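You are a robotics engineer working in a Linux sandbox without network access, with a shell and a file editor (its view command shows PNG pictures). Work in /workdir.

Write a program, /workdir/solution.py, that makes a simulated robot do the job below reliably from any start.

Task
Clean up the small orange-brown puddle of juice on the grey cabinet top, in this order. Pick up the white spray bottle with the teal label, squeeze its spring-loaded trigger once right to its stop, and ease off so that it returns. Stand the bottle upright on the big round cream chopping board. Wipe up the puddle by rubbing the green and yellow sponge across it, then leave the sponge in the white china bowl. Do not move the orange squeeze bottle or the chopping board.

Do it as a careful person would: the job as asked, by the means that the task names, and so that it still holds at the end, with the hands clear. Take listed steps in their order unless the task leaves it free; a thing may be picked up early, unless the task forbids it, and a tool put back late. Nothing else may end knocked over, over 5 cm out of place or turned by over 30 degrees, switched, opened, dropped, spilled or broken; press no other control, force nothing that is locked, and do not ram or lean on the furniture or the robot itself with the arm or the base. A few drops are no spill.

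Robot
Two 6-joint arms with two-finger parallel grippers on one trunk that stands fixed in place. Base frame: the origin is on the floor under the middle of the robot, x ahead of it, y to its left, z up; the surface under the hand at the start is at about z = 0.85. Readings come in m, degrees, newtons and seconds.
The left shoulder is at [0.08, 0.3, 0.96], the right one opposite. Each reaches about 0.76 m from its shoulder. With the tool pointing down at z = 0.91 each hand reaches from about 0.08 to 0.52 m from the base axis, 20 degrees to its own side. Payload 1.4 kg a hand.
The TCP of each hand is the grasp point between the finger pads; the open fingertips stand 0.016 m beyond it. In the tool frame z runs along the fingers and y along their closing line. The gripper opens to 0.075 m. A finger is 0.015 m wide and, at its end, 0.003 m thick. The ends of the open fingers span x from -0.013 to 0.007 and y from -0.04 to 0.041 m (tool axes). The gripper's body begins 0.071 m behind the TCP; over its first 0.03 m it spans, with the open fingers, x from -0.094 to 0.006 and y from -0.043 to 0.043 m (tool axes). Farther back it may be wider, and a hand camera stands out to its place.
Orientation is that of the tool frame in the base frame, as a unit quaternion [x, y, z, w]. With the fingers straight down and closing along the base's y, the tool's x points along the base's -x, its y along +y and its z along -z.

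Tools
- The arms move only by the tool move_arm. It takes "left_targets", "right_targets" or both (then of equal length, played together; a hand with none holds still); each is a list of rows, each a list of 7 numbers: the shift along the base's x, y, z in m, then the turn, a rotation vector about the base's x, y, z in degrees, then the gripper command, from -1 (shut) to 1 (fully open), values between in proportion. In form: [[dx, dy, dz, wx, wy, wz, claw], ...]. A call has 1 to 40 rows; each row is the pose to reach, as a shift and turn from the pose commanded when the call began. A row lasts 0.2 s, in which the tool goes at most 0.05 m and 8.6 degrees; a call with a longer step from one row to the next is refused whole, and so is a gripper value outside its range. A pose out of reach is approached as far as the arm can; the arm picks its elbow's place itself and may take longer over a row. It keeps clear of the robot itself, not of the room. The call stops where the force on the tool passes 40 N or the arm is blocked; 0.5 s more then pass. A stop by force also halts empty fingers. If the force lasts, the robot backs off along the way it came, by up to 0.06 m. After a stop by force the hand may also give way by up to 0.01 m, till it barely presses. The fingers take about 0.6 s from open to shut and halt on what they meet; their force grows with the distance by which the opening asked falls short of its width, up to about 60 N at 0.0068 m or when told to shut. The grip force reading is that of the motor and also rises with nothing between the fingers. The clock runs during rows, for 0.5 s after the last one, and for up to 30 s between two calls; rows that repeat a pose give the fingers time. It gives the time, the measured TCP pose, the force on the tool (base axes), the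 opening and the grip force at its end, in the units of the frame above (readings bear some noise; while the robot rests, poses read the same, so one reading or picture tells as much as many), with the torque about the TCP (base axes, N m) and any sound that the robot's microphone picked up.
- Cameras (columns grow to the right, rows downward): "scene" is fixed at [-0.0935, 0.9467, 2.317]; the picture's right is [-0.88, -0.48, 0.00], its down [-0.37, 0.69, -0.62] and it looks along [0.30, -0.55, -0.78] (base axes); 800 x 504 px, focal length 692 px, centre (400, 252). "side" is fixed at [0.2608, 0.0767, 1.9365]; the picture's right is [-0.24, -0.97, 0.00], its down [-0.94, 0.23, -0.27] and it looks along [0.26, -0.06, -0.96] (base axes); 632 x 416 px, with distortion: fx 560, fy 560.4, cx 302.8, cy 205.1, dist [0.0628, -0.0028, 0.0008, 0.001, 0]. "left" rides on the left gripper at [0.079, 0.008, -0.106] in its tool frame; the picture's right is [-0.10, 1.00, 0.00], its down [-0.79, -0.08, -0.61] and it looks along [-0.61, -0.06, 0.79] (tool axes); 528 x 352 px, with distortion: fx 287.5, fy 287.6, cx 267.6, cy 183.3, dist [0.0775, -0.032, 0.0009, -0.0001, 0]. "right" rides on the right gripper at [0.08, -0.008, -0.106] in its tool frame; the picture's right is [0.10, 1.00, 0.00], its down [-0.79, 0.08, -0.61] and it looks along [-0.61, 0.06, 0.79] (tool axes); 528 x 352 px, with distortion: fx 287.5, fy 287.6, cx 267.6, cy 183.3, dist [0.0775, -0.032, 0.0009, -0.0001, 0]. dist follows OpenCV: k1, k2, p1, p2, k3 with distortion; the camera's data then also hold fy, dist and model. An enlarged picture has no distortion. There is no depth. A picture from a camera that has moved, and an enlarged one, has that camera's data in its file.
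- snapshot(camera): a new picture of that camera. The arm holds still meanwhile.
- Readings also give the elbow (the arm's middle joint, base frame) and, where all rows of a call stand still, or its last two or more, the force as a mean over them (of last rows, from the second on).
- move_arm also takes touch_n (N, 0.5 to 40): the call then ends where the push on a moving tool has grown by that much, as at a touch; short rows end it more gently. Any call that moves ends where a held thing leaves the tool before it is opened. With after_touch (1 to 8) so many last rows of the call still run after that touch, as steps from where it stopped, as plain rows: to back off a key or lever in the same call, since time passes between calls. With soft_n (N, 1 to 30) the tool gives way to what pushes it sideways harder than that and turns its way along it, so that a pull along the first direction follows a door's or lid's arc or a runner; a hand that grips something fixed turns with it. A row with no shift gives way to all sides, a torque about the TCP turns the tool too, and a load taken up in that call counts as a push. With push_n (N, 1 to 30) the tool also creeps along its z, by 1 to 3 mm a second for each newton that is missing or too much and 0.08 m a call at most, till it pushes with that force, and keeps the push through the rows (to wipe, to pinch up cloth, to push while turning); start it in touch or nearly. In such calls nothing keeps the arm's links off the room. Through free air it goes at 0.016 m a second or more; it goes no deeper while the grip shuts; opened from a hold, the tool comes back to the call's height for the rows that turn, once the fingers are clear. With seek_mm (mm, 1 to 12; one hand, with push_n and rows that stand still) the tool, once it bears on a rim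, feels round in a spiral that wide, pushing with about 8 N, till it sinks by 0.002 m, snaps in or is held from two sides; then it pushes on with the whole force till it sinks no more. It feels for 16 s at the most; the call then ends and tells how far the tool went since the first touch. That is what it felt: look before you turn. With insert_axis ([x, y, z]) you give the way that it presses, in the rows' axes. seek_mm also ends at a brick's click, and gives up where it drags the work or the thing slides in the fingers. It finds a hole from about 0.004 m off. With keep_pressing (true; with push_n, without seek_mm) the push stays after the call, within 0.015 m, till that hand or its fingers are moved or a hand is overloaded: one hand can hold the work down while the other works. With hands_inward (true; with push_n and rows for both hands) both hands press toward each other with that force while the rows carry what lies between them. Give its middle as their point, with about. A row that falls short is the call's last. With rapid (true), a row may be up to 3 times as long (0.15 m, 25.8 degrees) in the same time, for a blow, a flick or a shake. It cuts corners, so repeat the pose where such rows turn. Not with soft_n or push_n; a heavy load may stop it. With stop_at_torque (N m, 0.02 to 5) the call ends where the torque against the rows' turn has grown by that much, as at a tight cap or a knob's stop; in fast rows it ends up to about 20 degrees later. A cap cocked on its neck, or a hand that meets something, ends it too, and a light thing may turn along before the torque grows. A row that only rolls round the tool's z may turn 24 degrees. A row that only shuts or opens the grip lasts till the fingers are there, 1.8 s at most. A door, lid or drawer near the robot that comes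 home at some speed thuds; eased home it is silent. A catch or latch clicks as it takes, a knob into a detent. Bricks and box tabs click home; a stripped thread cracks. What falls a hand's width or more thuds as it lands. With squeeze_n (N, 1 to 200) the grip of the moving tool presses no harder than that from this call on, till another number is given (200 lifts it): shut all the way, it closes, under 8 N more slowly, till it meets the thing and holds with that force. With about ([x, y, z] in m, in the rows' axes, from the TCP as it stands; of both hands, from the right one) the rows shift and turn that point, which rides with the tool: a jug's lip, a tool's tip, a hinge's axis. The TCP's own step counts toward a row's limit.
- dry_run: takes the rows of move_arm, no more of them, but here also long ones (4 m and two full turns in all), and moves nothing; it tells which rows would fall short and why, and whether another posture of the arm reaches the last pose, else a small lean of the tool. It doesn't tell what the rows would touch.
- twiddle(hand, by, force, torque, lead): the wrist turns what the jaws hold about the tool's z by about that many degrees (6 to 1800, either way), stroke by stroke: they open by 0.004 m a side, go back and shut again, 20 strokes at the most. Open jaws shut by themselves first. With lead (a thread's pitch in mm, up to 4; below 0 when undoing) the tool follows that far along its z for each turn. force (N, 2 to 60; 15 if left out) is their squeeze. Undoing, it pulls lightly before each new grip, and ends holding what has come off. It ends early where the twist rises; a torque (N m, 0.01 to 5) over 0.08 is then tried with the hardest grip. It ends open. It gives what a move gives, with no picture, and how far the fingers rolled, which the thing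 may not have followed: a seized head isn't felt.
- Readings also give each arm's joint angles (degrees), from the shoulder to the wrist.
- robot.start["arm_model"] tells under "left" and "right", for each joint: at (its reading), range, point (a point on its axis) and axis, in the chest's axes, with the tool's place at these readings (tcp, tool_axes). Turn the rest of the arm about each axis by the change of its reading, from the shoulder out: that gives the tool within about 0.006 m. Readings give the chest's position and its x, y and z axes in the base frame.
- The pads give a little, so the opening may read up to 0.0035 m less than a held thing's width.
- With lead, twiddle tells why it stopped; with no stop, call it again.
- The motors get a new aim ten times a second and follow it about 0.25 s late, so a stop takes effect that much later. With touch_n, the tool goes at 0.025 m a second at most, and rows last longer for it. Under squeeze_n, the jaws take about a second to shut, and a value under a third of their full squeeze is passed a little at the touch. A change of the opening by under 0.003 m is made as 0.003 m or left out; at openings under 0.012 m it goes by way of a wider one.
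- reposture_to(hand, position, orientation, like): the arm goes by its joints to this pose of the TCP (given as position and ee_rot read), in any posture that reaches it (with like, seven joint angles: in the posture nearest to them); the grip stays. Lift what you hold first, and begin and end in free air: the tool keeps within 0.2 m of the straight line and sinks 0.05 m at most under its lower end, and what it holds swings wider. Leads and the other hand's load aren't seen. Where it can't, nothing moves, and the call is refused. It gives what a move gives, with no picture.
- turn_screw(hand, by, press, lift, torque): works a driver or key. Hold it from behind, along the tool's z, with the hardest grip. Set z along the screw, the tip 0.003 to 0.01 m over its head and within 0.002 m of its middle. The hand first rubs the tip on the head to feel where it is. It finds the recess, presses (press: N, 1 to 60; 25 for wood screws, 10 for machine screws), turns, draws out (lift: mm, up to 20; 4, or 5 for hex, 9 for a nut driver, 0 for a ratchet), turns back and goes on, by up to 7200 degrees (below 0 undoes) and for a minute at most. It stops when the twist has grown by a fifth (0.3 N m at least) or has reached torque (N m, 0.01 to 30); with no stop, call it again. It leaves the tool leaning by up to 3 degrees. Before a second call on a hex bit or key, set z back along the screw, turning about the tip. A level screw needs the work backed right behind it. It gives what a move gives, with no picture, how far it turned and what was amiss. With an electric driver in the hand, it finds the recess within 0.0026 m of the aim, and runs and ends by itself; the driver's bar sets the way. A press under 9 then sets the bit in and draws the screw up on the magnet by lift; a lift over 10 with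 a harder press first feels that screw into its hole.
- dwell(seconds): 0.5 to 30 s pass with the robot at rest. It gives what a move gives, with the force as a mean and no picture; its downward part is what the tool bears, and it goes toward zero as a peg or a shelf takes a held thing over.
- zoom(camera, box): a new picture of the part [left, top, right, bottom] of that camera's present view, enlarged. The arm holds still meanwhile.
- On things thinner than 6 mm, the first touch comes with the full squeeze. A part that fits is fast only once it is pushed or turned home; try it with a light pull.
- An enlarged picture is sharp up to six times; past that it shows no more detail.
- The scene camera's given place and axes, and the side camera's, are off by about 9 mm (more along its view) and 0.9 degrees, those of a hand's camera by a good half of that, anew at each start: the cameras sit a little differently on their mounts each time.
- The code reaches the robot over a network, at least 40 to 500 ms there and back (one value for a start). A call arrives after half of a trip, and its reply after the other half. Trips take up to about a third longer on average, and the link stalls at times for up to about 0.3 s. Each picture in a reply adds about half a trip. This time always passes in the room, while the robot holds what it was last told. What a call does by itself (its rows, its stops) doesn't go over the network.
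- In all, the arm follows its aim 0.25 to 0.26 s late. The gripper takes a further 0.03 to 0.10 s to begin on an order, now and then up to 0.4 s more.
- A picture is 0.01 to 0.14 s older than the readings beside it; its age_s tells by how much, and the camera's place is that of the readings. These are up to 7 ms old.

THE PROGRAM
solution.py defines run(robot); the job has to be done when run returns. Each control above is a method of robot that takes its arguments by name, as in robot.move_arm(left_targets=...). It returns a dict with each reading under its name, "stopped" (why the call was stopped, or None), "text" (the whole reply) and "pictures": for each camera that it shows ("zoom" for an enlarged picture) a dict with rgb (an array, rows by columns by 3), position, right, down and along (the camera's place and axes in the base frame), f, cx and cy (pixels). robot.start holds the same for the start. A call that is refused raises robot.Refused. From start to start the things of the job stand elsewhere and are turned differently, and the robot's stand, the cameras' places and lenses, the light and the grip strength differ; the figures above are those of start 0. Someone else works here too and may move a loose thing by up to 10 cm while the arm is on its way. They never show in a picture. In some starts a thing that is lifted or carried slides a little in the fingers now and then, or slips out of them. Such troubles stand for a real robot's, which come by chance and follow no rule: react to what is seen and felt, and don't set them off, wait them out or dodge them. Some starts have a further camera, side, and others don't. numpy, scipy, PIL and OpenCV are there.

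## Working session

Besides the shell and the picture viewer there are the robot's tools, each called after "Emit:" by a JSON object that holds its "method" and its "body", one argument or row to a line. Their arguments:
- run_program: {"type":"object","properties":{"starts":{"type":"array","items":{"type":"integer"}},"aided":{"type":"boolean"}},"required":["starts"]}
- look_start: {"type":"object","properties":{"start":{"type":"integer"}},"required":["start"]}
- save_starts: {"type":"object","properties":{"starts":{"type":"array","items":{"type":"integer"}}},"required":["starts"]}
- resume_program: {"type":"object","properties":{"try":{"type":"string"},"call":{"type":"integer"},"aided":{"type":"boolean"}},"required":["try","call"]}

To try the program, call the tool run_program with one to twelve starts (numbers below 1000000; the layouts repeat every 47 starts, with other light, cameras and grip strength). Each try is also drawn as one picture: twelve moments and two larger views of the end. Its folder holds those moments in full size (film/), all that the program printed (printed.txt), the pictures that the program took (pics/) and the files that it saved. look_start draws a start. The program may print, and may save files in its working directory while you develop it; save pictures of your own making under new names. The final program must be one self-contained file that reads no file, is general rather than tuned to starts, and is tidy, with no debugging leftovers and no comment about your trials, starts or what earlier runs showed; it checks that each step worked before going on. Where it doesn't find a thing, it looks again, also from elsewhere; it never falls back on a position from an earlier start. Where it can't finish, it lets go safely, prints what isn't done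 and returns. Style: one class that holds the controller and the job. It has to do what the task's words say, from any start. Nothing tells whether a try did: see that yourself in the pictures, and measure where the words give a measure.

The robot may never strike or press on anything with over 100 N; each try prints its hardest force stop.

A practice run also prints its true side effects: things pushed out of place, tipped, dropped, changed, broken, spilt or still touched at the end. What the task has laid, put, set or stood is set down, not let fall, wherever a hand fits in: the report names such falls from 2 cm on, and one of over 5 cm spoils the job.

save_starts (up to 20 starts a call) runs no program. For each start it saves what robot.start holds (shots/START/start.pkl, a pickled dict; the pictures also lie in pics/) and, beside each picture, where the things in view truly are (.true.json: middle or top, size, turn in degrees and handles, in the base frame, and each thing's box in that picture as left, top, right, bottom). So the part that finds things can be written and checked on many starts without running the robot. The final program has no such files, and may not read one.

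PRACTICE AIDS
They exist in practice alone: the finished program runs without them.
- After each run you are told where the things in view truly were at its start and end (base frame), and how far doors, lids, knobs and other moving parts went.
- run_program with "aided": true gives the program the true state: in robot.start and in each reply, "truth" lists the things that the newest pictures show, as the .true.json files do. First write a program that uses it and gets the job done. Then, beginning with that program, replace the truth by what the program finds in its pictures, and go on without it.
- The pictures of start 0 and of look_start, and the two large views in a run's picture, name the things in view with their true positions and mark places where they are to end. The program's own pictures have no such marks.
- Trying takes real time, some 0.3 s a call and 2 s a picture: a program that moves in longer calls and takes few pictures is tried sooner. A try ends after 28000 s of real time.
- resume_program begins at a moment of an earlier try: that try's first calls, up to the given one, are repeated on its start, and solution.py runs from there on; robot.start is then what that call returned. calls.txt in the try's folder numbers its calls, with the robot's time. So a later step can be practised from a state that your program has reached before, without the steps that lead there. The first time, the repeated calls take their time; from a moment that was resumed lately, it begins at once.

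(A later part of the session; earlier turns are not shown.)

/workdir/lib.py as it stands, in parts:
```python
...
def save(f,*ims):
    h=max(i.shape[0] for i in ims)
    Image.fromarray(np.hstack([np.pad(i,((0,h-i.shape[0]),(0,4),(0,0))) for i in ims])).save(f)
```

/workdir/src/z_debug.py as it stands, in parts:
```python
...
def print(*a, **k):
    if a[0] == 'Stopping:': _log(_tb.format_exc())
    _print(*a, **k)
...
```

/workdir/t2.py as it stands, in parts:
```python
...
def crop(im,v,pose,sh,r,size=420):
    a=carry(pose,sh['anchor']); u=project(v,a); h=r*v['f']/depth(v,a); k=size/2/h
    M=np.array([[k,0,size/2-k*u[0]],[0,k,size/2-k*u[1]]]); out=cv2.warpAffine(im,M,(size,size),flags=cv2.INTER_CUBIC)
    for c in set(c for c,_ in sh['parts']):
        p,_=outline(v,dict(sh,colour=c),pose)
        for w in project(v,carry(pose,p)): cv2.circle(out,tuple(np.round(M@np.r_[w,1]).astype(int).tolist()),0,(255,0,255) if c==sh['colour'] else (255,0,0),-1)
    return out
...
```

```bash
cd /workdir && sed -n 535,970p src/d_job.py
```

```text
        """Find all things, then the bottle's heading from a close look."""
        self.find(*SHAPES)
        collar, found = carry(self.things[BOTTLE], SHAPES[BOTTLE]["anchor"]), []
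        for camera in self.offset:
            view = self.screened(self.zoom(camera, collar - 0.09, collar + 0.07), BOTTLE)
            found.append(search(view, SHAPES[BOTTLE], self.level_at(collar), collar))
            if found[-1][0] > 0.65:
                break
        score, pose = max(found, key=lambda match: match[0])
        if score > SURE:
            self.note(BOTTLE, pose)

    def head_grasps(self, hand, bottle):
        """Best (cost, grasp, hold) on the head, from behind or in front. Shutting turns it from grasp to hold."""
        end, skew, pitch, short = combinations((0, 180), range(-45, 46, 5), (-20, -14, -8, -4, 0, 4, 8, 12, 16, 22),
                                               (0.0, 0.01, 0.02))
        spots = HEAD @ turn(Z, end) @ shift(-short)
        grasps = spots @ pointing(skew, pitch)
        tools = bottle @ grasps
        joints = joints_for(hand, np.stack([tools @ shift(z=-0.12), tools @ shift(z=-0.06), tools,
                                            shift(z=CARRY_HEIGHT) @ tools], axis=1))
        cost = strain(joints).max(axis=1) + strain(joints[:, -1] + sag(hand, joints[:, -1], BOTTLE_WEIGHT))
        cost += (skew / np.where(end, 18, 22)) ** 2 + ((pitch - 10) / 18) ** 2 + short / 0.006
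        cost += self.variety(len(cost))
        reach = 0.705 - 0.0035 * pitch
        cost += 2 * ramp(norm((place_of(self.things[BOARD]) - BASES[hand])[:2]) - reach, 0.04, 0.11) ** 2
        usable = np.isfinite(cost)
        cost[usable] += self.crowding(hand, joints[usable], (BOTTLE, OTHER[hand]))
        best = cost.argmin()
        return cost[best], grasps[best], spots[best] @ pointing(0, pitch[best])

    def pick_bottle(self, hands):
        """One try at lifting the bottle by its head; gives the hand that has it, or None."""
        self.locate_bottle()
        plans = {hand: self.head_grasps(hand, self.things[BOTTLE]) for hand in HANDS}
        hand = min(HANDS, key=lambda each: plans[each][0] + 20 * (each not in hands))
        cost, grasp, hold = plans[hand]
        if not np.isfinite(cost):
            raise RuntimeError("the spray bottle is out of reach")
        self.park(OTHER[hand])
        seen = self.reach_for(hand, BOTTLE, grasp, BACK, 0.12, [(0.075, 0.007), (0.0, 0.004)])
        if seen is None:
            return None
        self.hang = self.collar_depth(hand, seen)
        if not self.take_hold(hand, BOTTLE, inv(hold), 200):
            self.release(hand, BOTTLE)
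            return None
        rise = TOP + CARRY_HEIGHT - self.things[BOTTLE][Z, 3]
        self.held[hand] = BOTTLE, inv(self.aimed(hand)) @ levelled(
            SHAPES[BOTTLE], self.aimed(hand) @ inv(hold), self.things[BOTTLE][Z, 3])
        rises = np.r_[np.linspace(0.002, 0.01, 6), np.linspace(0.015, rise, 6)]
        self.follow(hand, joints_for(hand, shift(z=rises) @ self.aimed(hand)), BOTTLE_WEIGHT, (0, 0.5))
        return hand

    def bottle_spots(self, hand, xs, ys, headings, height):
        """Poses of the held bottle, upright at these places, with the arm's postures and their cost."""
        in_tool = self.held[hand][1]
        facing = 0 if in_tool[Z, X] > 0 else 180
        poses = shift(xs, ys, height) @ turn(Z, headings + facing)
        joints = joints_for(hand, poses @ inv(in_tool))
        cost = strain(joints)
        usable = np.isfinite(cost)
        cost[usable] += strain(joints[usable] + sag(hand, joints[usable], BOTTLE_WEIGHT))
        distance, angle = apart(poses, self.aimed(hand) @ in_tool)
        return poses, joints, cost / 2 + distance + angle / 200

    def carry_bottle(self, hand, pose):
        """Carry the bottle straight to a pose; None if there is no free way, else whether it got there."""
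        tools = between(self.aimed(hand), pose @ inv(self.held[hand][1]), 0.012, 3.6)
        tools[:, Z, 3] = np.maximum(tools[:, Z, 3], tools[-1, Z, 3])
        path = joints_for(hand, tools)
        if slack(path).min() < -2 or self.clearance(hand, path, ("top", BOARD)).min() < min(
                0.015, self.clearance(hand, self.aim[hand], ("top", BOARD)) - 0.003):
            return None
        if len(path) > 1:
            self.trim(hand)
            return self.follow(hand, path)
        return True

    def collar_depth(self, hand, seen):
        """How far below the TCP the bottle's collar is."""
        return self.tool(hand)[Z, 3] - carry(seen, SHAPES[BOTTLE]["anchor"])[Z]

    def check_hold(self, hand):
        """See whether the bottle has slid down in the fingers, and allow for it."""
        in_tool = self.held[hand][1]
        seen = self.sight_of(hand, BOTTLE, self.tool(hand) @ in_tool, 0.03)
        slid = 0.0 if seen is None else min(self.collar_depth(hand, seen) - self.hang, 0.02)
        if slid > 0.004:
            self.held[hand], self.hang = (BOTTLE, in_tool @ shift(z=-slid)), self.hang + slid

    def stations(self, hand):
        """Poses for the held bottle, best first, each with the other hand's pinch on its trigger."""
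        other, side = OTHER[hand], 1 if hand == "right" else -1
        xs, ys, headings = combinations(np.arange(0.44, 0.70, 0.02), np.arange(-0.2, 0.21, 0.025),
                                        side * np.arange(20, 81, 6))
        poses, joints, cost = self.bottle_spots(hand, xs, ys, headings, TOP + CARRY_HEIGHT)
        facing = 0 if self.held[hand][1][Z, X] > 0 else 180
        pinch = self.trigger @ pointing(facing - side * 90, -15) @ shift(z=-0.005)
        pinching = joints_for(other, (poses @ pinch)[:, None] @ shift(z=[0, -0.05, -0.1]))
        cost += strain(pinching).max(axis=1) + 2 * (1 - self.footing(place_of(poses))) + self.variety(len(cost))
        order = cheapest(cost, 400)
        cost[order] += self.crowding(hand, joints[order, None], ("top", BOARD, other))
        cost[order] += self.crowding(other, pinching[order], (hand,))
        return [(poses[index], pinch) for index in order[cheapest(cost[order])]]

    def support(self, places, margin=0.04):
        """How surely the top is under points, judged by the things that stand on it: from 0 to 1."""
        known = [place_of(self.things[name])[:2] for name in (SPONGE, SAUCE, BOWL)]
        known += [place_of(self.things[BOARD])[:2] + circle(0.1, 12), self.puddle[:, :2]]
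        sides = ConvexHull(np.vstack(known)).equations
        return ramp((places[..., :2] @ sides[:, :2].T + sides[:, 2]).max(axis=-1), margin, 0.0)

    def footing(self, places):
        """How surely there is flat, dry support under points: from 0 to 1."""
        board = place_of(self.things[BOARD])
        from_rim = np.abs(norm((places - board)[:, :2], axis=1) - BOARD_RADIUS)
        from_puddle = norm((places - self.puddle.mean(axis=0))[:, :2], axis=1)
        return self.support(places) * ramp(from_rim, 0.03, 0.07) * ramp(from_puddle, 0.04, 0.09)

    def squeeze_trigger(self, hand):
        """One try at pinching the trigger to its stop with the free hand and letting it return."""
        other = OTHER[hand]
        self.check_hold(hand)
        for station, pinch in self.stations(hand):
            arrived = self.carry_bottle(hand, station)
            if arrived is not None:
                break
        else:
            raise RuntimeError("there is no room to squeeze the trigger")
        hanging = shift(*place_of(self.tool(hand)) - place_of(self.aimed(hand))) @ station
        ready = hanging @ pinch @ shift(*0.1 * BACK)
        if not (arrived and self.travel(other, self.looking_at(other, BOTTLE, hanging, ready)) and self.holds(hand)):
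            return
        seen = self.close_in(other, BOTTLE, hanging, pinch, BACK, [(0.04, 0.004), (0.0, 0.003)])
        self.misses = self.misses + 1 if seen is None else 0
        if seen is not None and self.holds(hand) and self.pinch(other):
            self.to_do.remove(SQUEEZE)
        self.line(other, self.aimed(other) @ shift(*apart(self.aimed(other), ready)[0] * BACK))
        if SQUEEZE not in self.to_do and self.trigger_is_back(other, seen):
            self.to_do.remove(EASE_OFF)

    def pinch(self, hand):
        """Close the fingers until the trigger bears on its stop, then ease off; whether it got there."""
        clicked = False
        for opening in (0.044, 0.040, 0.036):
            self.grip(hand, opening, squeeze_n=200)
            clicked |= "click" in self.now["text"]
            width = self.width(hand)
            if width - opening > (0.003 if clicked else 0.006):
                break
        self.grip(hand, OPEN)
        if clicked or PINCH_WIDTH[0] < width < PINCH_WIDTH[1]:
            return True
        # Jaws that shut too far have passed under the trigger; jaws that stay wide have met the head.
        self.trigger = shift(z=0.003 * np.sign(PINCH_WIDTH[1] - width)) @ self.trigger
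        return False

    def trigger_is_back(self, hand, expected):
        view = self.hand_view(hand)
        _, pose = track(view, SHAPES[BOTTLE], expected, 0.03)
        blade = np.linspace((0.0395, 0, 0.207), (0.0405, 0, 0.218), 10)
        return pose is not None and sample(colour_map(view, "teal"), project(view, carry(pose, blade))).mean() > 0.3

    def set_down(self, hand, poses, joints, cost):
        """Stand the bottle under the cheapest of these poses that it can be carried to; None if there is none."""
        order = cheapest(cost, 300)
        leaving = joints_for(hand, tool_pose(hand, joints[order])[:, None] @ shift(z=[0, -0.05, -0.1]))
        cost = cost[order] + self.crowding(hand, leaving, ("top", BOARD)) + strain(leaving).max(axis=1) / 4
        for pose in poses[order[cheapest(cost)]]:
            board = self.things[BOARD]
            arrived = self.carry_bottle(hand, pose)
            if arrived is None:
                continue
            self.look(BOARD)
            if not arrived or apart(board, self.things[BOARD])[0] > 0.02:
                return False
            self.lower(hand)
            return True
        return None

    def stand_on_board(self, hand):
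        """One try at standing the bottle on the board, or else where the other hand can take it."""
        self.check_hold(hand)
        board, other = place_of(self.things[BOARD]), OTHER[hand]
        dx, dy, headings = combinations(np.arange(-0.1, 0.101, 0.01), np.arange(-0.1, 0.101, 0.01), range(-80, 81, 8))
        spots = self.bottle_spots(hand, board[X] + dx, board[Y] + dy, headings, TOP + CARRY_HEIGHT)
        off_centre = np.where(np.hypot(dx, dy) > 0.101, np.inf, (np.hypot(dx, dy) / 0.05) ** 2)
        if self.set_down(hand, *spots[:2], spots[2] + off_centre) is not None:
            return HANDS
        xs, ys, headings = combinations(np.arange(0.46, 0.74, 0.02), np.arange(-0.16, 0.24, 0.02), range(-60, 61, 10))
        poses, joints, cost = self.bottle_spots(hand, xs, ys, headings, TOP + CARRY_HEIGHT)
        taking = joints_for(other, tool_pose(hand, joints))
        cost += 2 * strain(taking + sag(other, taking, BOTTLE_WEIGHT))
        cost += np.where(self.footing(place_of(poses)) < 0.95, np.inf, 0)
        if self.set_down(hand, poses, joints, cost) is None:
            raise RuntimeError("the board is out of reach")
        return [other]

    def bottle_is_on_board(self):
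        self.find(BOARD, BOTTLE)
        gap = place_of(self.things[BOTTLE]) - place_of(self.things[BOARD])
        return norm(gap[:2]) < BOARD_RADIUS - 0.055 and tilt_of(self.things[BOTTLE]) < 10

    def do_bottle(self):
        hand, takers = None, HANDS
        for _ in range(18):
            if hand is None:
                hand = self.pick_bottle(takers)
            elif SQUEEZE in self.to_do:
                self.squeeze_trigger(hand)
            else:
                self.park(OTHER[hand])
                if self.holds(hand):
                    takers = self.stand_on_board(hand)
            if hand is not None and not self.holds(hand):
                if self.opening[hand] < OPEN:
                    self.release(hand, BOTTLE)
                self.look(BOTTLE)
                for each in (OTHER[hand], hand):
                    self.park(each)
                hand = None
                if SQUEEZE not in self.to_do and self.bottle_is_on_board():
                    self.to_do.remove(STAND)
                    return
        raise RuntimeError("the spray bottle could not be handled")

    # ------------------------------------------------------------ the sponge

    def sponge_grasps(self, hand):
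        """Best (cost, grasp, way out) across the sponge's width."""
        end, skew, pitch, lean, along, steep = combinations(
            (0, 180), range(-16, 17, 8), range(38, 111, 6), range(-24, 25, 6), (-0.012, 0.0, 0.012), (0.3, 1.0))
        grasps = turn(Z, end) @ shift(along, 0, 0.008) @ pointing(skew, pitch, lean)
        away = carry(turn(Y, steep * (90 - pitch)), BACK)
        tools = self.things[SPONGE] @ grasps
        joints = joints_for(hand, np.stack([tools @ shift(*(gap * away).T) for gap in (0, 0.035, 0.07)], axis=1))
        cost = strain(joints).max(axis=1) + (skew / 7) ** 2 + (lean / 12) ** 2 + ((pitch - 48) / 35) ** 2
        cost += (along / 0.02) ** 2 + steep / 2 + self.variety(len(cost))
        order = cheapest(cost, 2500)
        if not len(order):
            return np.inf, None, None
        outward = (self.puddle.mean(axis=0) - BASES[hand]) * (1, 1, 0)
        beyond = shift(*self.puddle.mean(axis=0) + 0.045 * outward / norm(outward) + (0, 0, 0.015))
        wiping = joints_for(hand, beyond @ turn(Z, np.arange(0, 360, 20))[:, None] @ grasps[order])
        cost[order] += np.minimum(strain(wiping).min(axis=0), 5)
        cost[order] += self.crowding(hand, joints[order], (SPONGE, "top", OTHER[hand]))
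        best = order[cost[order].argmin()]
        return cost[best], grasps[best], away[best]

    def pick_sponge(self, hand):
        """One try at lifting the sponge."""
        self.find(SPONGE)
        self.look(SAUCE, BOWL)
        cost, grasp, away = self.sponge_grasps(hand)
        if not np.isfinite(cost):
            raise RuntimeError("the sponge is out of reach")
        seen = self.reach_for(hand, SPONGE, grasp, away, 0.07, [(0.045, 0.003), (0.0, 0.004)])
        if seen is None:
            return
        resting = levelled(SHAPES[SPONGE], seen, self.level_at(place_of(seen)))
        if self.take_hold(hand, SPONGE, inv(self.aimed(hand)) @ resting, 14):
            self.line(hand, self.aimed(hand) @ shift(*0.035 * away), 0.008)
        else:
            self.release(hand, SPONGE)

    def lay_handier(self, hand):
        """Lay the sponge down close by, turned so that the next grasp gives a longer reach."""
        in_tool = self.held[hand][1]
        x, y, _ = place_of(self.aimed(hand) @ in_tool)
        dx, dy, heading = combinations(np.arange(-0.1, 0.11, 0.02), np.arange(-0.1, 0.11, 0.02), range(0, 360, 10))
        spots = shift(x + dx, y + dy, TOP) @ SHAPES[SPONGE]["rests"][0]
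        laying, taking = spots @ turn(Z, heading) @ inv(in_tool), spots @ pointing((heading + 90) % 180 - 90, 48)
        joints = joints_for(hand, np.stack([shift(z=0.035) @ laying, laying, shift(z=0.065) @ laying, taking], 1))
        cost = strain(joints).sum(axis=1) + 5 * (1 - self.footing(place_of(spots))) + np.hypot(dx, dy)
        order = cheapest(cost, 400)
        cost = cost[order] + self.crowding(hand, joints[order], ("top",))
        if not np.isfinite(cost).any():
            raise RuntimeError("there is no room to take the sponge anew")
        if self.travel(hand, joints[order[cost.argmin()], 0]):
            self.lower(hand)

    def strokes(self, hand, middle, force):
        """Postures that rub the sponge to and fro over a point and round it, clear of all else, or None."""
        in_tool, board = self.held[hand][1], place_of(self.things[BOARD])
        radius = norm(self.puddle - self.puddle.mean(axis=0), axis=1).max()
        options = []
        for heading, scale, tip in product(range(0, 360, 15), (1.0, 0.7), (0, 10, 20)):
            frame = shift(*middle[:2], TOP + 0.014) @ turn(Z, heading)
            lane, swing = scale * max(0.008, radius - 0.02), scale * (radius + DRAG * force)
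            corners = frame @ shift(lane * np.array([0, 0, 1, 1, 0, -1, -1, 0, 0]), swing * (-1) ** np.arange(9))
            poses = np.concatenate([corners[:1]] + [between(a, b, 0.012, 5) for a, b in zip(corners, corners[1:])])
            rim = norm((carry(poses, SHAPES[SPONGE]["parts"][0][1]) - board)[..., :2], axis=-1).min(axis=1)
            outward = (place_of(poses) - board) * (1, 1, 0)
            outward *= (np.maximum(BOARD_RADIUS + 0.004 - rim, 0) / norm(outward, axis=1))[:, None]
            joints = joints_for(hand, shift(*outward.T) @ poses @ inv(in_tool) @ turn(Y, -tip))
            cost = strain(joints).max() + np.abs(joints[0] - self.aim[hand]).max() / 150 + 4 * (1 - scale) + tip / 4
            if np.isfinite(cost):
                options.append((cost + self.crowding(hand, joints[::3], ("top", BOARD)), joints))
        cost, joints = min(options, key=lambda option: option[0], default=(np.inf, None))
        return joints if np.isfinite(cost) else None

    def wipe(self, hand, points, force):
        """One try at rubbing the sponge across the points and lifting it; whether that was done."""
        path = self.strokes(hand, points.mean(axis=0), force)
        if path is None:
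            self.lay_handier(hand)
            return False
        start = tool_pose(hand, path[0])
        done = (self.travel(hand, joints_for(hand, shift(z=0.035) @ start))
                and self.line(hand, start, 0.007) and self.stay(hand, load=-force) and self.follow(hand, path))
        self.stay(hand, load=0.0)
        return self.line(hand, shift(z=0.04) @ self.aimed(hand)) and done

    def move_aside(self, hand):
        """Take the sponge out of the scene camera's view of the puddle, but not off the top."""
        dx, dy, dz = combinations(np.arange(-0.16, 0.17, 0.04), np.arange(-0.16, 0.17, 0.04), (0.0, 0.04))
        tools = shift(dx, dy, dz) @ self.aimed(hand)
        joints = joints_for(hand, tools)
        ray = np.linspace(self.puddle.mean(axis=0), self.robot.start["pictures"]["scene"]["position"], 40)
        blocking = ramp(sphere_gap(self.body(hand, joints), (ray, np.zeros(len(ray)))), 0.08, 0.02)
        cost = strain(joints) + self.crowding(hand, joints[:, None], ("top",)) + 6 * blocking + np.hypot(dx, dy)
        cost += 5 * dz - self.footing(place_of(tools)) - 10 * self.support(place_of(tools))
        for best in cheapest(cost, 1):
            self.travel(hand, joints[best])

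    def juice_left(self):
        """Points in and round the puddle that are still wet; the whole puddle if its place cannot be seen."""
        middle = self.puddle.mean(axis=0)
        grid = surface_grid(*(middle[:2, None] + (-0.055, 0.056)), 0.002)
        near = norm(grid - middle, axis=-1) < 0.055
        near &= norm(grid - place_of(self.things[BOARD]), axis=-1) > BOARD_RADIUS + 0.025
        wet, unseen = np.zeros_like(near), near.copy()
        for view in self.views_of(middle):
            juice, seen = juice_on_top(self.screened(view), grid)
            seen = unseen & (cv2.erode(seen.astype(np.uint8), np.ones((7, 7), np.uint8)) > 0)
            wet |= seen & (cv2.blur(juice, (3, 3)) > 0.15)
            unseen &= ~seen
            if unseen.sum() < 0.07 * near.sum():
                return grid[wet] if wet.sum() > 4 else np.zeros((0, 3))
        return self.puddle

    def check_bowl(self):
        """The bowl's pose. With an arm in the view, the known one stands unless it has clearly been moved."""
        known = self.things[BOWL]
        self.look(BOWL)
        if apart(known, self.things[BOWL])[0] < 0.015:
            self.things[BOWL] = known
        return self.things[BOWL]

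    def put_in_bowl(self, hand):
        """One try at setting the sponge down in the bowl."""
        self.look(SAUCE)
        bowl, in_tool = self.check_bowl(), self.held[hand][1]
        heading, tip, lean, dx, dy = combinations(range(0, 360, 10), range(-60, 61, 10), (-30, -15, 0, 15, 30),
                                                  (-0.012, 0.0), (0.0, 0.012))
        tilted = turn(Z, heading) @ turn(X, lean) @ turn(Y, tip)
        height = 0.034 + 0.02 * np.sin(np.radians(tilt_of(tilted)))
        tools = shift(*place_of(bowl)) @ shift(dx, dy, height) @ tilted @ inv(in_tool)
        joints = joints_for(hand, np.stack([shift(z=rise) @ tools for rise in (0, 0.03, 0.065)], axis=1))
        cost = strain(joints).max(axis=1) + (tip / 30) ** 2 + (lean / 20) ** 2 + np.hypot(dx, dy) / 0.03
        order = cheapest(cost, 2500)
        rim = spheres_of(BOWL, bowl)
        gap = sphere_gap(arm_spheres(hand, joints[order, 0]), (rim[:, :3], rim[:, 3]))
        cost[order] += self.crowding(hand, joints[order], (BOWL, "top")) + 8 * ramp(gap, 0.016, -0.01) ** 2
        cost[order] += 3 * ramp(carry(tools[order], CAMERA)[:, Z], TOP + 0.04, TOP + 0.015)
        if not np.isfinite(cost[order]).any():
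            self.lay_handier(hand)
            return
        best = order[cost[order].argmin()]
        if not self.travel(hand, joints[best, -1]) or not self.settle(hand, 0.004):
            return
        if self.check_bowl() is bowl and self.line(hand, tools[best], 0.007):
            self.release(hand, SPONGE)

    def sponge_is_in_bowl(self):
        self.look(BOWL)
        middle = place_of(self.things[BOWL]) + (0, 0, 0.045)
        return any(sample(colour_map(view, "sponge"), project(view, disc(middle, 0.038))).mean() > 0.3
                   for view in self.views_of(middle))

    def do_sponge(self):
        hand = min(HANDS, key=lambda each: norm(place_of(self.things[BOWL]) - BASES[each]))
        wet, rounds = None, 0
        for _ in range(12):
            if not self.holds(hand):
                self.pick_sponge(hand)
            elif WIPE in self.to_do and rounds < 5:
                if self.wipe(hand, self.puddle if wet is None else wet, 4.0 + rounds):
                    self.move_aside(hand)
                    wet, rounds = self.juice_left(), rounds + 1
                    if not len(wet):
                        self.to_do.remove(WIPE)
            else:
                self.put_in_bowl(hand)
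            if not self.holds(hand):
                if self.opening[hand] < OPEN:
                    self.release(hand, SPONGE)
                self.park(hand)
                if rounds and self.sponge_is_in_bowl():
                    self.to_do.remove(LEAVE)
                    return
        raise RuntimeError("the sponge could not be handled")

    # ------------------------------------------------------------ the whole job

    def let_go(self):
        """Set down what is still held and draw both arms back."""
        for hand in HANDS:
            if self.holds(hand):
                self.lower(hand)
        for hand in HANDS:
            self.park(hand)

    def work(self):
        try:
            self.prepare()
            self.find(*SHAPES)
            self.locate_puddle()
            self.do_bottle()
            self.do_sponge()
        except Exception as trouble:
            print("Stopping:", trouble)
        self.let_go()
        print("Not done: " + "; ".join(self.to_do) + "." if self.to_do else "The job is done.")


def run(robot):
    Cleaner(robot).work()
```

View /workdir/runs/054_start181/film.png

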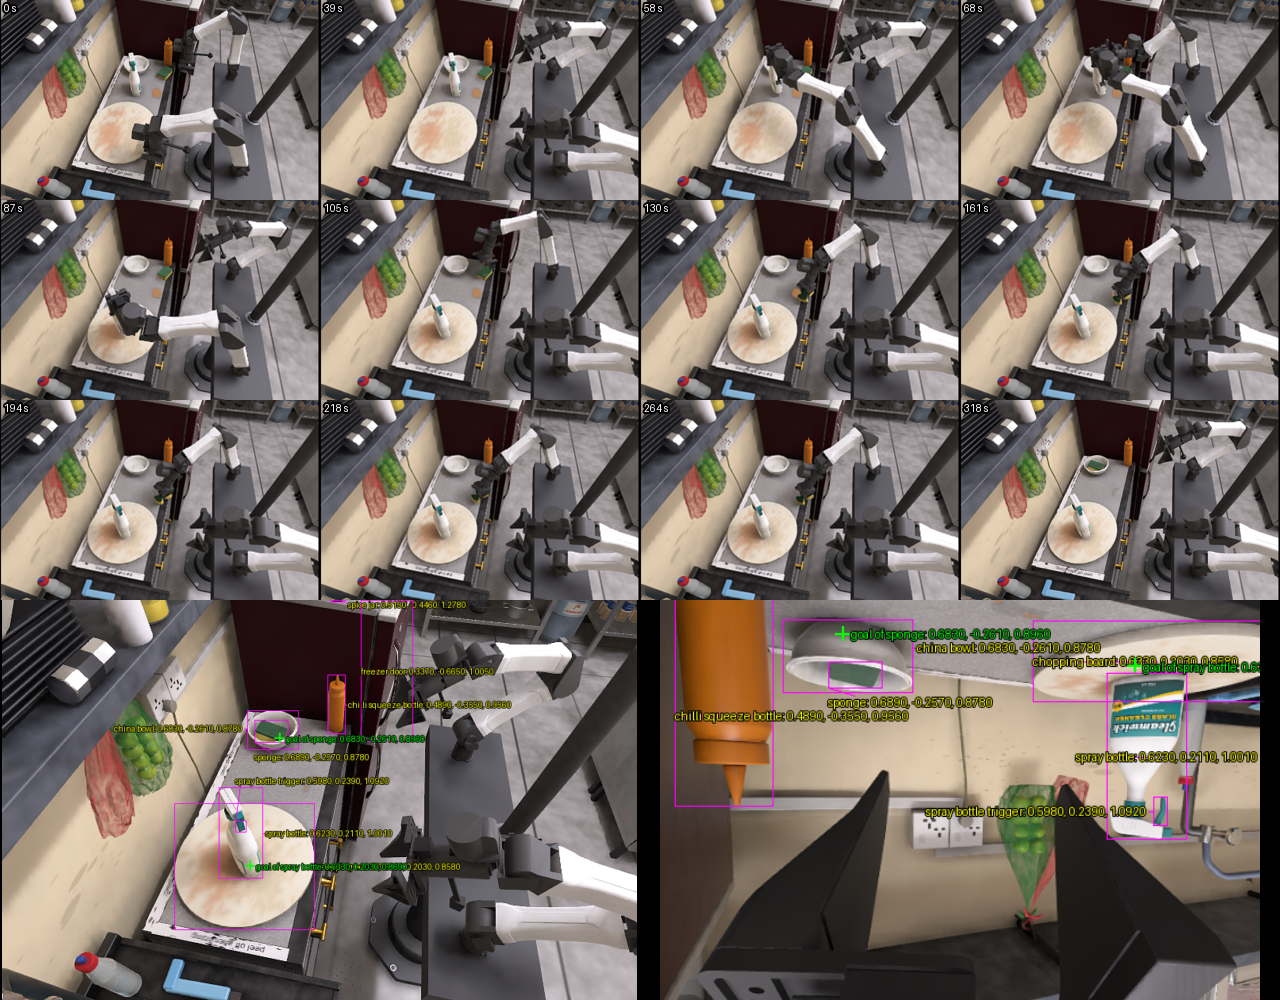

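```bash
cd /workdir && ls runs/054_start181/film; cat src/z_debug.py; cat lg.sh; cat build.py
```

```text
00_0s.png
01_39s.png
02_58s.png
03_68s.png
04_87s.png
05_105s.png
06_130s.png
07_161s.png
08_194s.png
09_218s.png
10_264s.png
11_318s.png


# ======================= DEBUG APPENDIX (not in the final program)
import time as _t, json as _json, pickle as _pk, traceback as _tb, os as _os
np.set_printoptions(suppress=True, linewidth=250, precision=3)
_LOG = [None]; _C = [None]; _T = {}; _D = [0]; _N = [0]
def _log(*a):
    if _LOG[0] is None: _LOG[0] = open('log.txt', 'w')
    print('%3d' % _N[0], ' ' * _D[0] + ' '.join(str(x) for x in a), file=_LOG[0], flush=True)
def _f(x):
    if isinstance(x, np.ndarray):
        if x.shape == (4, 4):
            if abs(x[2, 2]) > .9 and x[2, 2] > 0: e = rotation_of(x).as_euler('ZYX', degrees=True); k = 'o'
            else: e = (rotation_of(x).as_euler('ZXY', degrees=True) - (0, 0, 90))[[0, 2, 1]]; k = 't'
            return '<%.4f %.4f %.4f %s %.0f %.0f %.0f>' % (*x[:3, 3], k, *e)
        return str(np.round(x, 3 if np.abs(x).max(initial=0) < 5 else 0)).replace('. ', ' ') if x.size <= 6 else 'arr%s' % (x.shape,)
    if isinstance(x, (tuple, list)): return '(' + ','.join(_f(y) for y in x[:5]) + ')'
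    if isinstance(x, dict): return 'view' if 'rgb' in x else '{' + ','.join(k + ':' + _f(v) for k, v in x.items()) + '}'
    if isinstance(x, float): return '%.4g' % x
    return str(x)
_NM = {BOTTLE: 'spray bottle', SPONGE: 'sponge', SAUCE: 'chilli squeeze bottle', BOWL: 'china bowl', BOARD: 'chopping board'}
def _true(n):
    t = _T.get(_NM[n])
    if not t: return ''
    s = 'TRUE %s yaw %s tilt %s' % (t['centre'], t.get('yaw'), t.get('tilt'))
    if 'corners' in t:
        k = np.array(t['corners'])[:, :2]; e = max([k[1] - k[0], k[2] - k[1]], key=norm); s = 'TRUE %s yaw %.0f top %s' % (t['centre'], np.degrees(np.arctan2(e[1], e[0])) % 180, t.get('top_z'))
    if n == BOTTLE and 'spray bottle trigger' in _T: s += ' trig %s' % _T['spray bottle trigger']['now']
    return s
def _wrap(name, enter=True):
    fn = getattr(Cleaner, name)
    def w(self, *a, **k):
        if enter: _log('>', name, *map(_f, a))
        _D[0] += 1; t0 = _t.process_time()
        try: r = fn(self, *a, **k)
        finally: _D[0] -= 1
        dt = _t.process_time() - t0
        tr = [_true(x) for x in a if isinstance(x, str) and x in _NM] if name in ('spot', 'sight_of') else []
        _log('<', name, *([] if enter else [_f(x) for x in a if isinstance(x, str)]), '=', _f(r), *tr, '%.0fs' % dt if dt > 3 else '')
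        return r
    setattr(Cleaner, name, w)
for _n in 'prepare pick_bottle squeeze_trigger stand_on_board pick_sponge wipe move_aside put_in_bowl let_go realign travel close_in release step_clear stand_up'.split():
    if hasattr(Cleaner, _n): _wrap(_n)
for _n in 'command_anew spot sight_of head_grasps sponge_grasps calibrate take_hold juice_left sponge_is_in_bowl bottle_is_on_board locate_puddle trigger_angle'.split():
    if hasattr(Cleaner, _n): _wrap(_n, False)
_route = Cleaner.route
def _r(self, hand, goal):
    t0 = _t.process_time(); c = _route(self, hand, goal)
    if c is None: _log('route NONE', self.clearance(hand, np.array([self.aim[hand], goal])))
    else:
        g = self.clearance(hand, np.vstack([np.linspace(a, b, 20) for a, b in zip(c, c[1:])])); _log('route gaps %.3f %.3f %.3f' % (g[0], g.min(), g[-1]), '%.1fs' % (_t.process_time() - t0))
    return c
Cleaner.route = _r
_fs = finger_shift
def finger_shift(views):
    r = _fs(views); _log('fingers %.2f' % r[0], r[1] * 1000); return r
_track = track
def track(view, shape, pose, reach):
    r = _track(view, shape, pose, reach); im = view['rgb'].copy()
    for p, col in ((pose, (255, 255, 0)), (r[1], (255, 0, 255))):
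        if p is not None:
            for u in project(view, carry(p, outline(view, shape, p)[0])): im[int(round(u[1])), int(round(u[0]))] = col
    im[cv2.Canny(hidden_map(view, 9) * 255, 50, 100) > 0] = (0, 255, 0)
    _log('track %.2f' % r[0])
    cv2.imwrite('fit_%03d.png' % _N[0], im[..., ::-1])
    _pk.dump((dict(view, maps={}), shape['colour'], pose, reach), open('fit_%03d.pkl' % _N[0], 'wb'))
    return r
_jt = juice_on_top
def juice_on_top(view, grid):
    j, s = _jt(view, grid)
    if grid.shape[0] < 70:
        im = view['rgb'].copy(); im[cv2.Canny(hidden_map(view, 9) * 255, 50, 100) > 0] = (0, 255, 0)
        m = grid.mean(axis=(0, 1)); near = norm(grid - m, axis=-1) < .055
        cv2.polylines(im, [project(view, lathe((0, .055)) + m).astype(np.int32)], True, (255, 0, 255))
        for u in project(view, grid[(cv2.blur(j, (3, 3)) > .15) & near & s]): im[int(u[1]), int(u[0])] = (255, 0, 0)
        cv2.imwrite('wet_%03d.png' % _N[0], im[..., ::-1]); _log('wetview seen %.2f max %.2f' % (s[near].mean(), cv2.blur(j, (3, 3))[near].max()), view['grey'])
    return j, s
class _Spy:
    def __init__(s, r):
        s.r = r; s.start = r.start; s.Refused = r.Refused
        if NOSIDE: s.start = dict(r.start, pictures={k: v for k, v in r.start['pictures'].items() if k != 'side'})
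        for t in r.start.get('truth', []): _T[t['name']] = t
    def __getattr__(s, n):
        def w(**k):
            o = getattr(s.r, n)(**k); _N[0] += 1
            for t in o.get('truth', []):
                p = _T.get(t['name'])
                if p and t['name'] in ('china bowl', 'chopping board', 'chilli squeeze bottle') and (p['centre'] != t['centre'] or p.get('yaw') != t.get('yaw')): _log('MOVED', t['name'], p['centre'], p.get('yaw'), t['centre'], t.get('yaw'), t.get('tilt'))
                _T[t['name']] = t
            for h, (nm, it) in _C[0].held.items():
                for t in o.get('truth', []) if n != 'move_arm' else []:
                    if t['name'] == _NM[nm]: _log('INTOOL', nm, np.round(1000 * carry(inv(_C[0].tool(h) @ it), np.array(t['centre']))), 'z', t['centre'][2], 'tilt', t.get('tilt'))
            if n == 'move_arm':
                h = 'left' if 'left_targets' in k else 'right'; c = _C[0]; old = c.now; c.now = o
                ex = [l for l in o['text'].split('\n') if not l.startswith(('left_', 'right_', 'chest', 'time_s')) and ('allow a turn' not in l or 'reach' in l)]
                _log('.', o['time_s'], h[0], len(k[h + '_targets']), _f(c.tool(h)), 'e', np.round((place_of(c.tool(h)) - place_of(c.aimed(h))) * 1000).astype(int), 'dq', np.round(c.joints(h) - c.aim[h], 1), 'F%.0f' % norm(o[h + '_ft_force']), 'lag%.0f' % (1000 * norm(place_of(c.command[h]) + k[h + '_targets'][-1][:3] - place_of(c.tool(h)))), 'w', o[h + '_grip_width'], o[h + '_gripper_force'], ex or '')
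                c.now = old
            return o
        return w
_print = print
def print(*a, **k):
    if a[0] == 'Stopping:': _log(_tb.format_exc())
    _print(*a, **k)
def run(robot):
    c = _C[0] = Cleaner(_Spy(robot))
    try: c.work()
    except Exception: _log(_tb.format_exc()); print(_tb.format_exc()[-600:])
    _log('END', c.to_do, 'mount', _f(c.mount), 'offset', _f(c.offset), 'cpu %.0f' % _t.process_time())
#!/bin/bash
# lg.sh run from to [all]
awk -v a=$2 -v b=$3 '$1>=a && $1<=b' $(ls -d runs/$1* | head -1)/log.txt | grep -v "travel\|close_in\|< release\|< realign\|< step_clear" | sed 's/ dq \[[^]]*\]//; s/  */ /g; s/spray bottle/B/g; s/squeeze bottle/O/g; s/\b0\.\([0-9]\)/.\1/g; s/ w .075 .[0-9]//' | cut -c1-200
import sys
s=''.join(open(f'src/{n}.py').read() for n in ('a_head','b_arm','c_vision','d_job'))
if 'final' not in sys.argv:
    s+='\nNOSIDE=%s\n'%('noside' in sys.argv)+open('src/z_debug.py').read()
    for a in sys.argv[1:]:
        if a.endswith('.py'): s+=open(a).read()
open('solution.py','w').write(s); compile(s,'solution.py','exec'); print(len(s.split('\n')),'lines')
```

```bash
cd /workdir && python - <<'E'
from PIL import Image
fs=['05_105s','06_130s','07_161s','08_194s','09_218s','10_264s']
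W=Image.new('RGB',(3*600,2*600))
for i,f in enumerate(fs):
    im=Image.open(f'runs/054_start181/film/{f}.png').convert('RGB'); print(im.size)
    w,h=im.size; cx,cy=int(w*0.52),int(h*0.43); r=int(h*0.16)
    W.paste(im.crop((cx-r,cy-r,cx+r,cy+r)).resize((600,600),Image.LANCZOS),((i%3)*600,(i//3)*600))
W.save('v/b.png')
E
python build.py
```

```text
(640, 400)
(640, 400)
(640, 400)
(640, 400)
(640, 400)
(640, 400)
1713 lines
```

View /workdir/v/b.png

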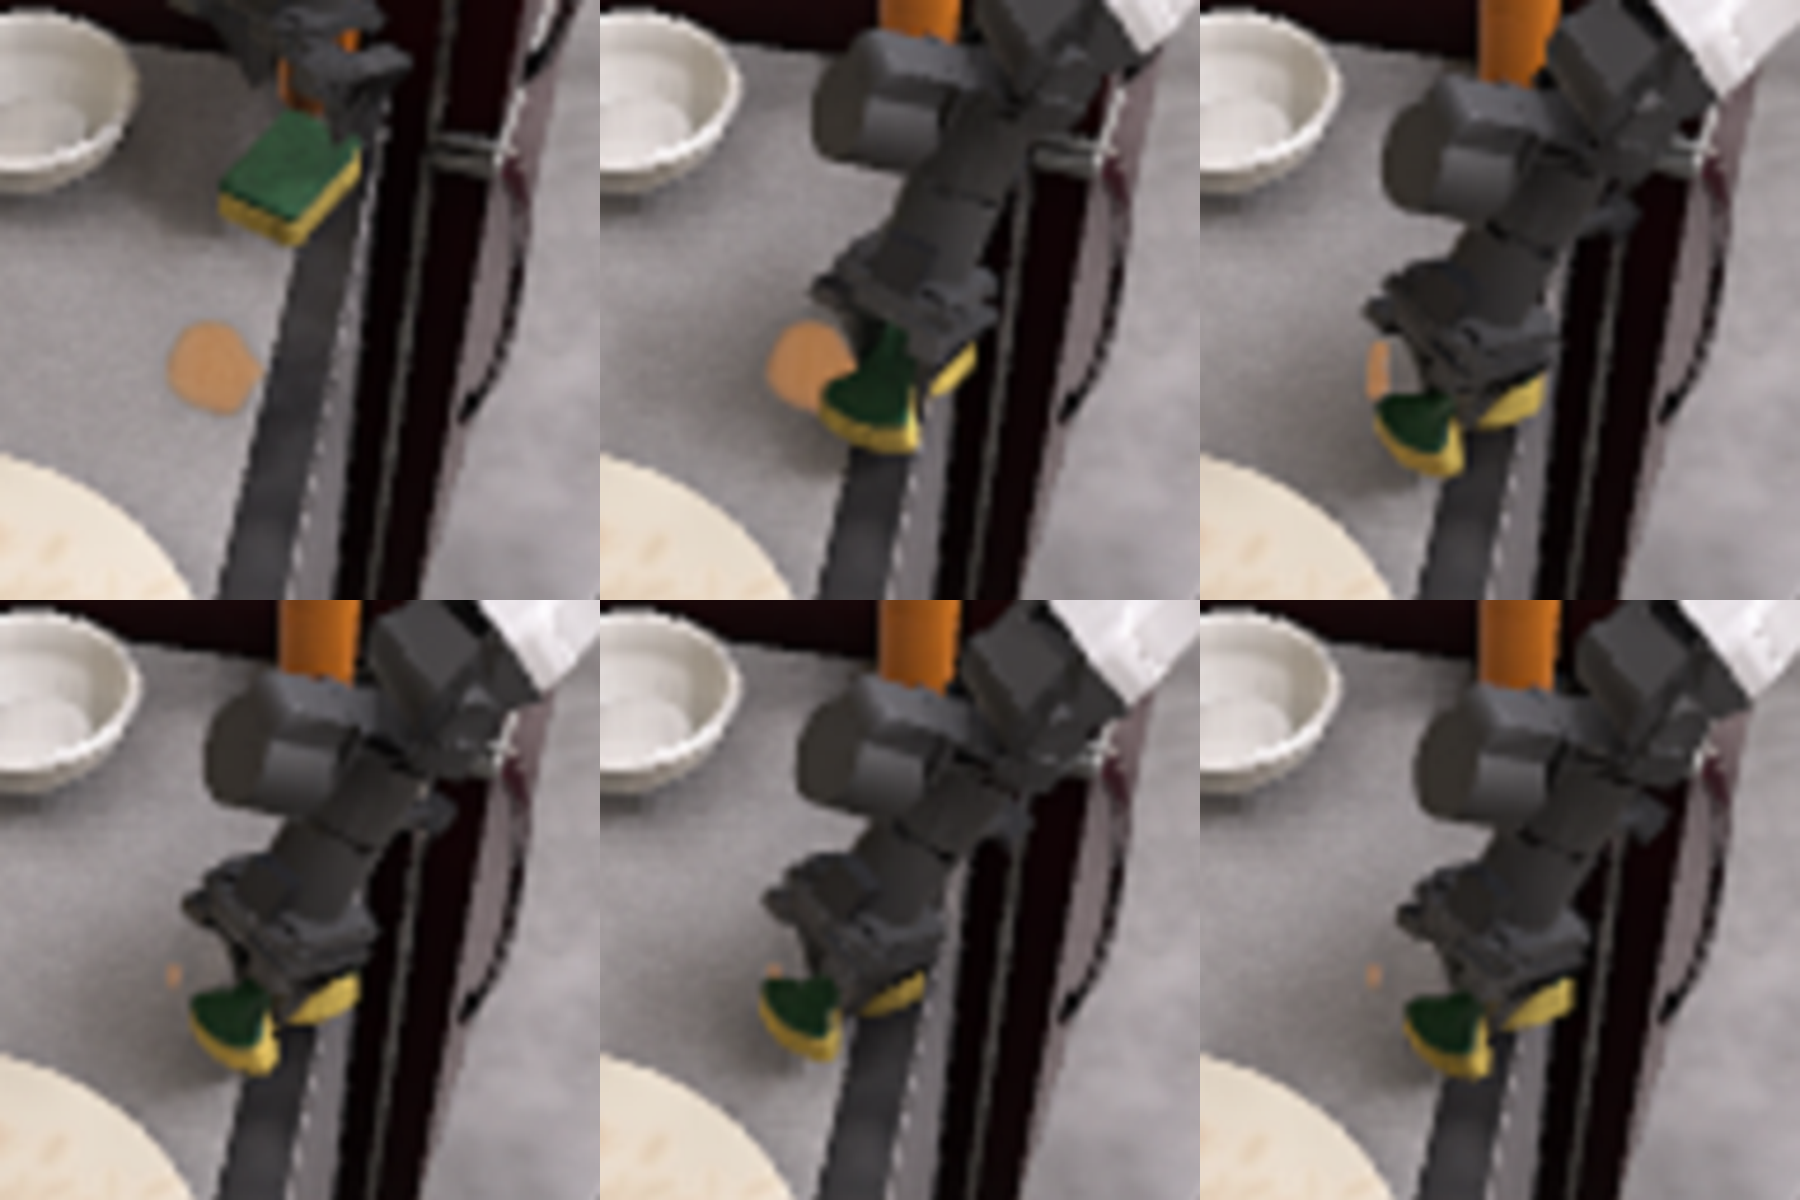

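Emit:
{"method": "run_program", "body": {
  "starts": [181],
  "aided": true
}}

```text
start 181: the program ran to its end; ended at 211 s after 113 calls; force stops 0; side effects: none; picture: runs/055_start181/film.png
truly, at the start (base frame, m): spray bottle middle [0.639, -0.077, 0.985], turned -66.0 degrees; spray bottle trigger middle [0.624, -0.043, 1.075], turned to -0.0 degrees (shut 0.0, open 20.0); chopping board middle [0.633, 0.203, 0.858], turned 8.0 degrees; sponge middle [0.488, -0.248, 0.867]; china bowl middle [0.683, -0.261, 0.878], turned 55.0 degrees; chilli squeeze bottle middle [0.489, -0.355, 0.956], turned 117.0 degrees; cabinet drawer middle [0.549, 0.233, 0.688], slid to 0.0 (shut 0.0, open 0.26); sink scraper middle [0.628, 0.496, 0.859], turned -88.0 degrees; freezer door middle [0.337, -0.665, 1.005], turned to 0.0 degrees (shut 0.0, open 110.0)
truly, at the end (base frame, m): spray bottle middle [0.626, 0.21, 1.001], turned -48.0 degrees; spray bottle trigger middle [0.601, 0.238, 1.092], turned to -0.0 degrees (shut 0.0, open 20.0); chopping board middle [0.633, 0.203, 0.858], turned 8.0 degrees; sponge middle [0.686, -0.257, 0.876]; china bowl middle [0.683, -0.261, 0.878], turned 55.0 degrees; chilli squeeze bottle middle [0.489, -0.355, 0.956], turned 117.0 degrees; spice jar middle [0.463, -0.478, 1.28], turned -118.0 degrees; spice jar middle [0.515, -0.446, 1.278], turned -115.0 degrees; spice jar lid middle [0.463, -0.478, 1.327], turned -118.0 degrees; spice jar lid middle [0.515, -0.446, 1.323], turned -115.0 degrees; spice jar middle [0.442, -0.54, 1.278], turned -132.0 degrees; spice jar lid middle [0.442, -0.54, 1.323], turned -132.0 degrees; freezer door middle [0.337, -0.665, 1.005], turned to 0.0 degrees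 (shut 0.0, open 110.0); spice jar middle [0.57, -0.483, 1.284], turned -110.0 degrees
truly, parts that move: spray bottle trigger turns from 0 (shut) to 20 (open) degrees: -0 at the start, -0 to 20 on the way, -0 at the end; cabinet drawer slides from 0 (shut) to 260 (open) mm: 0 at the start, 0 to 0 on the way, 0 at the end; freezer door turns from 0 (shut) to 110 (open) degrees: 0 at the start, 0 to 0 on the way, 0 at the end; sink tap knob turns from 0 (shut) to 120 (open) degrees: 0 at the start, 0 to 0 on the way, 0 at the end; tall cabinet door turns from 0 (shut) to 88 (open) degrees: 0 at the start, 0 to 0 on the way, 0 at the end
The job is done.
```

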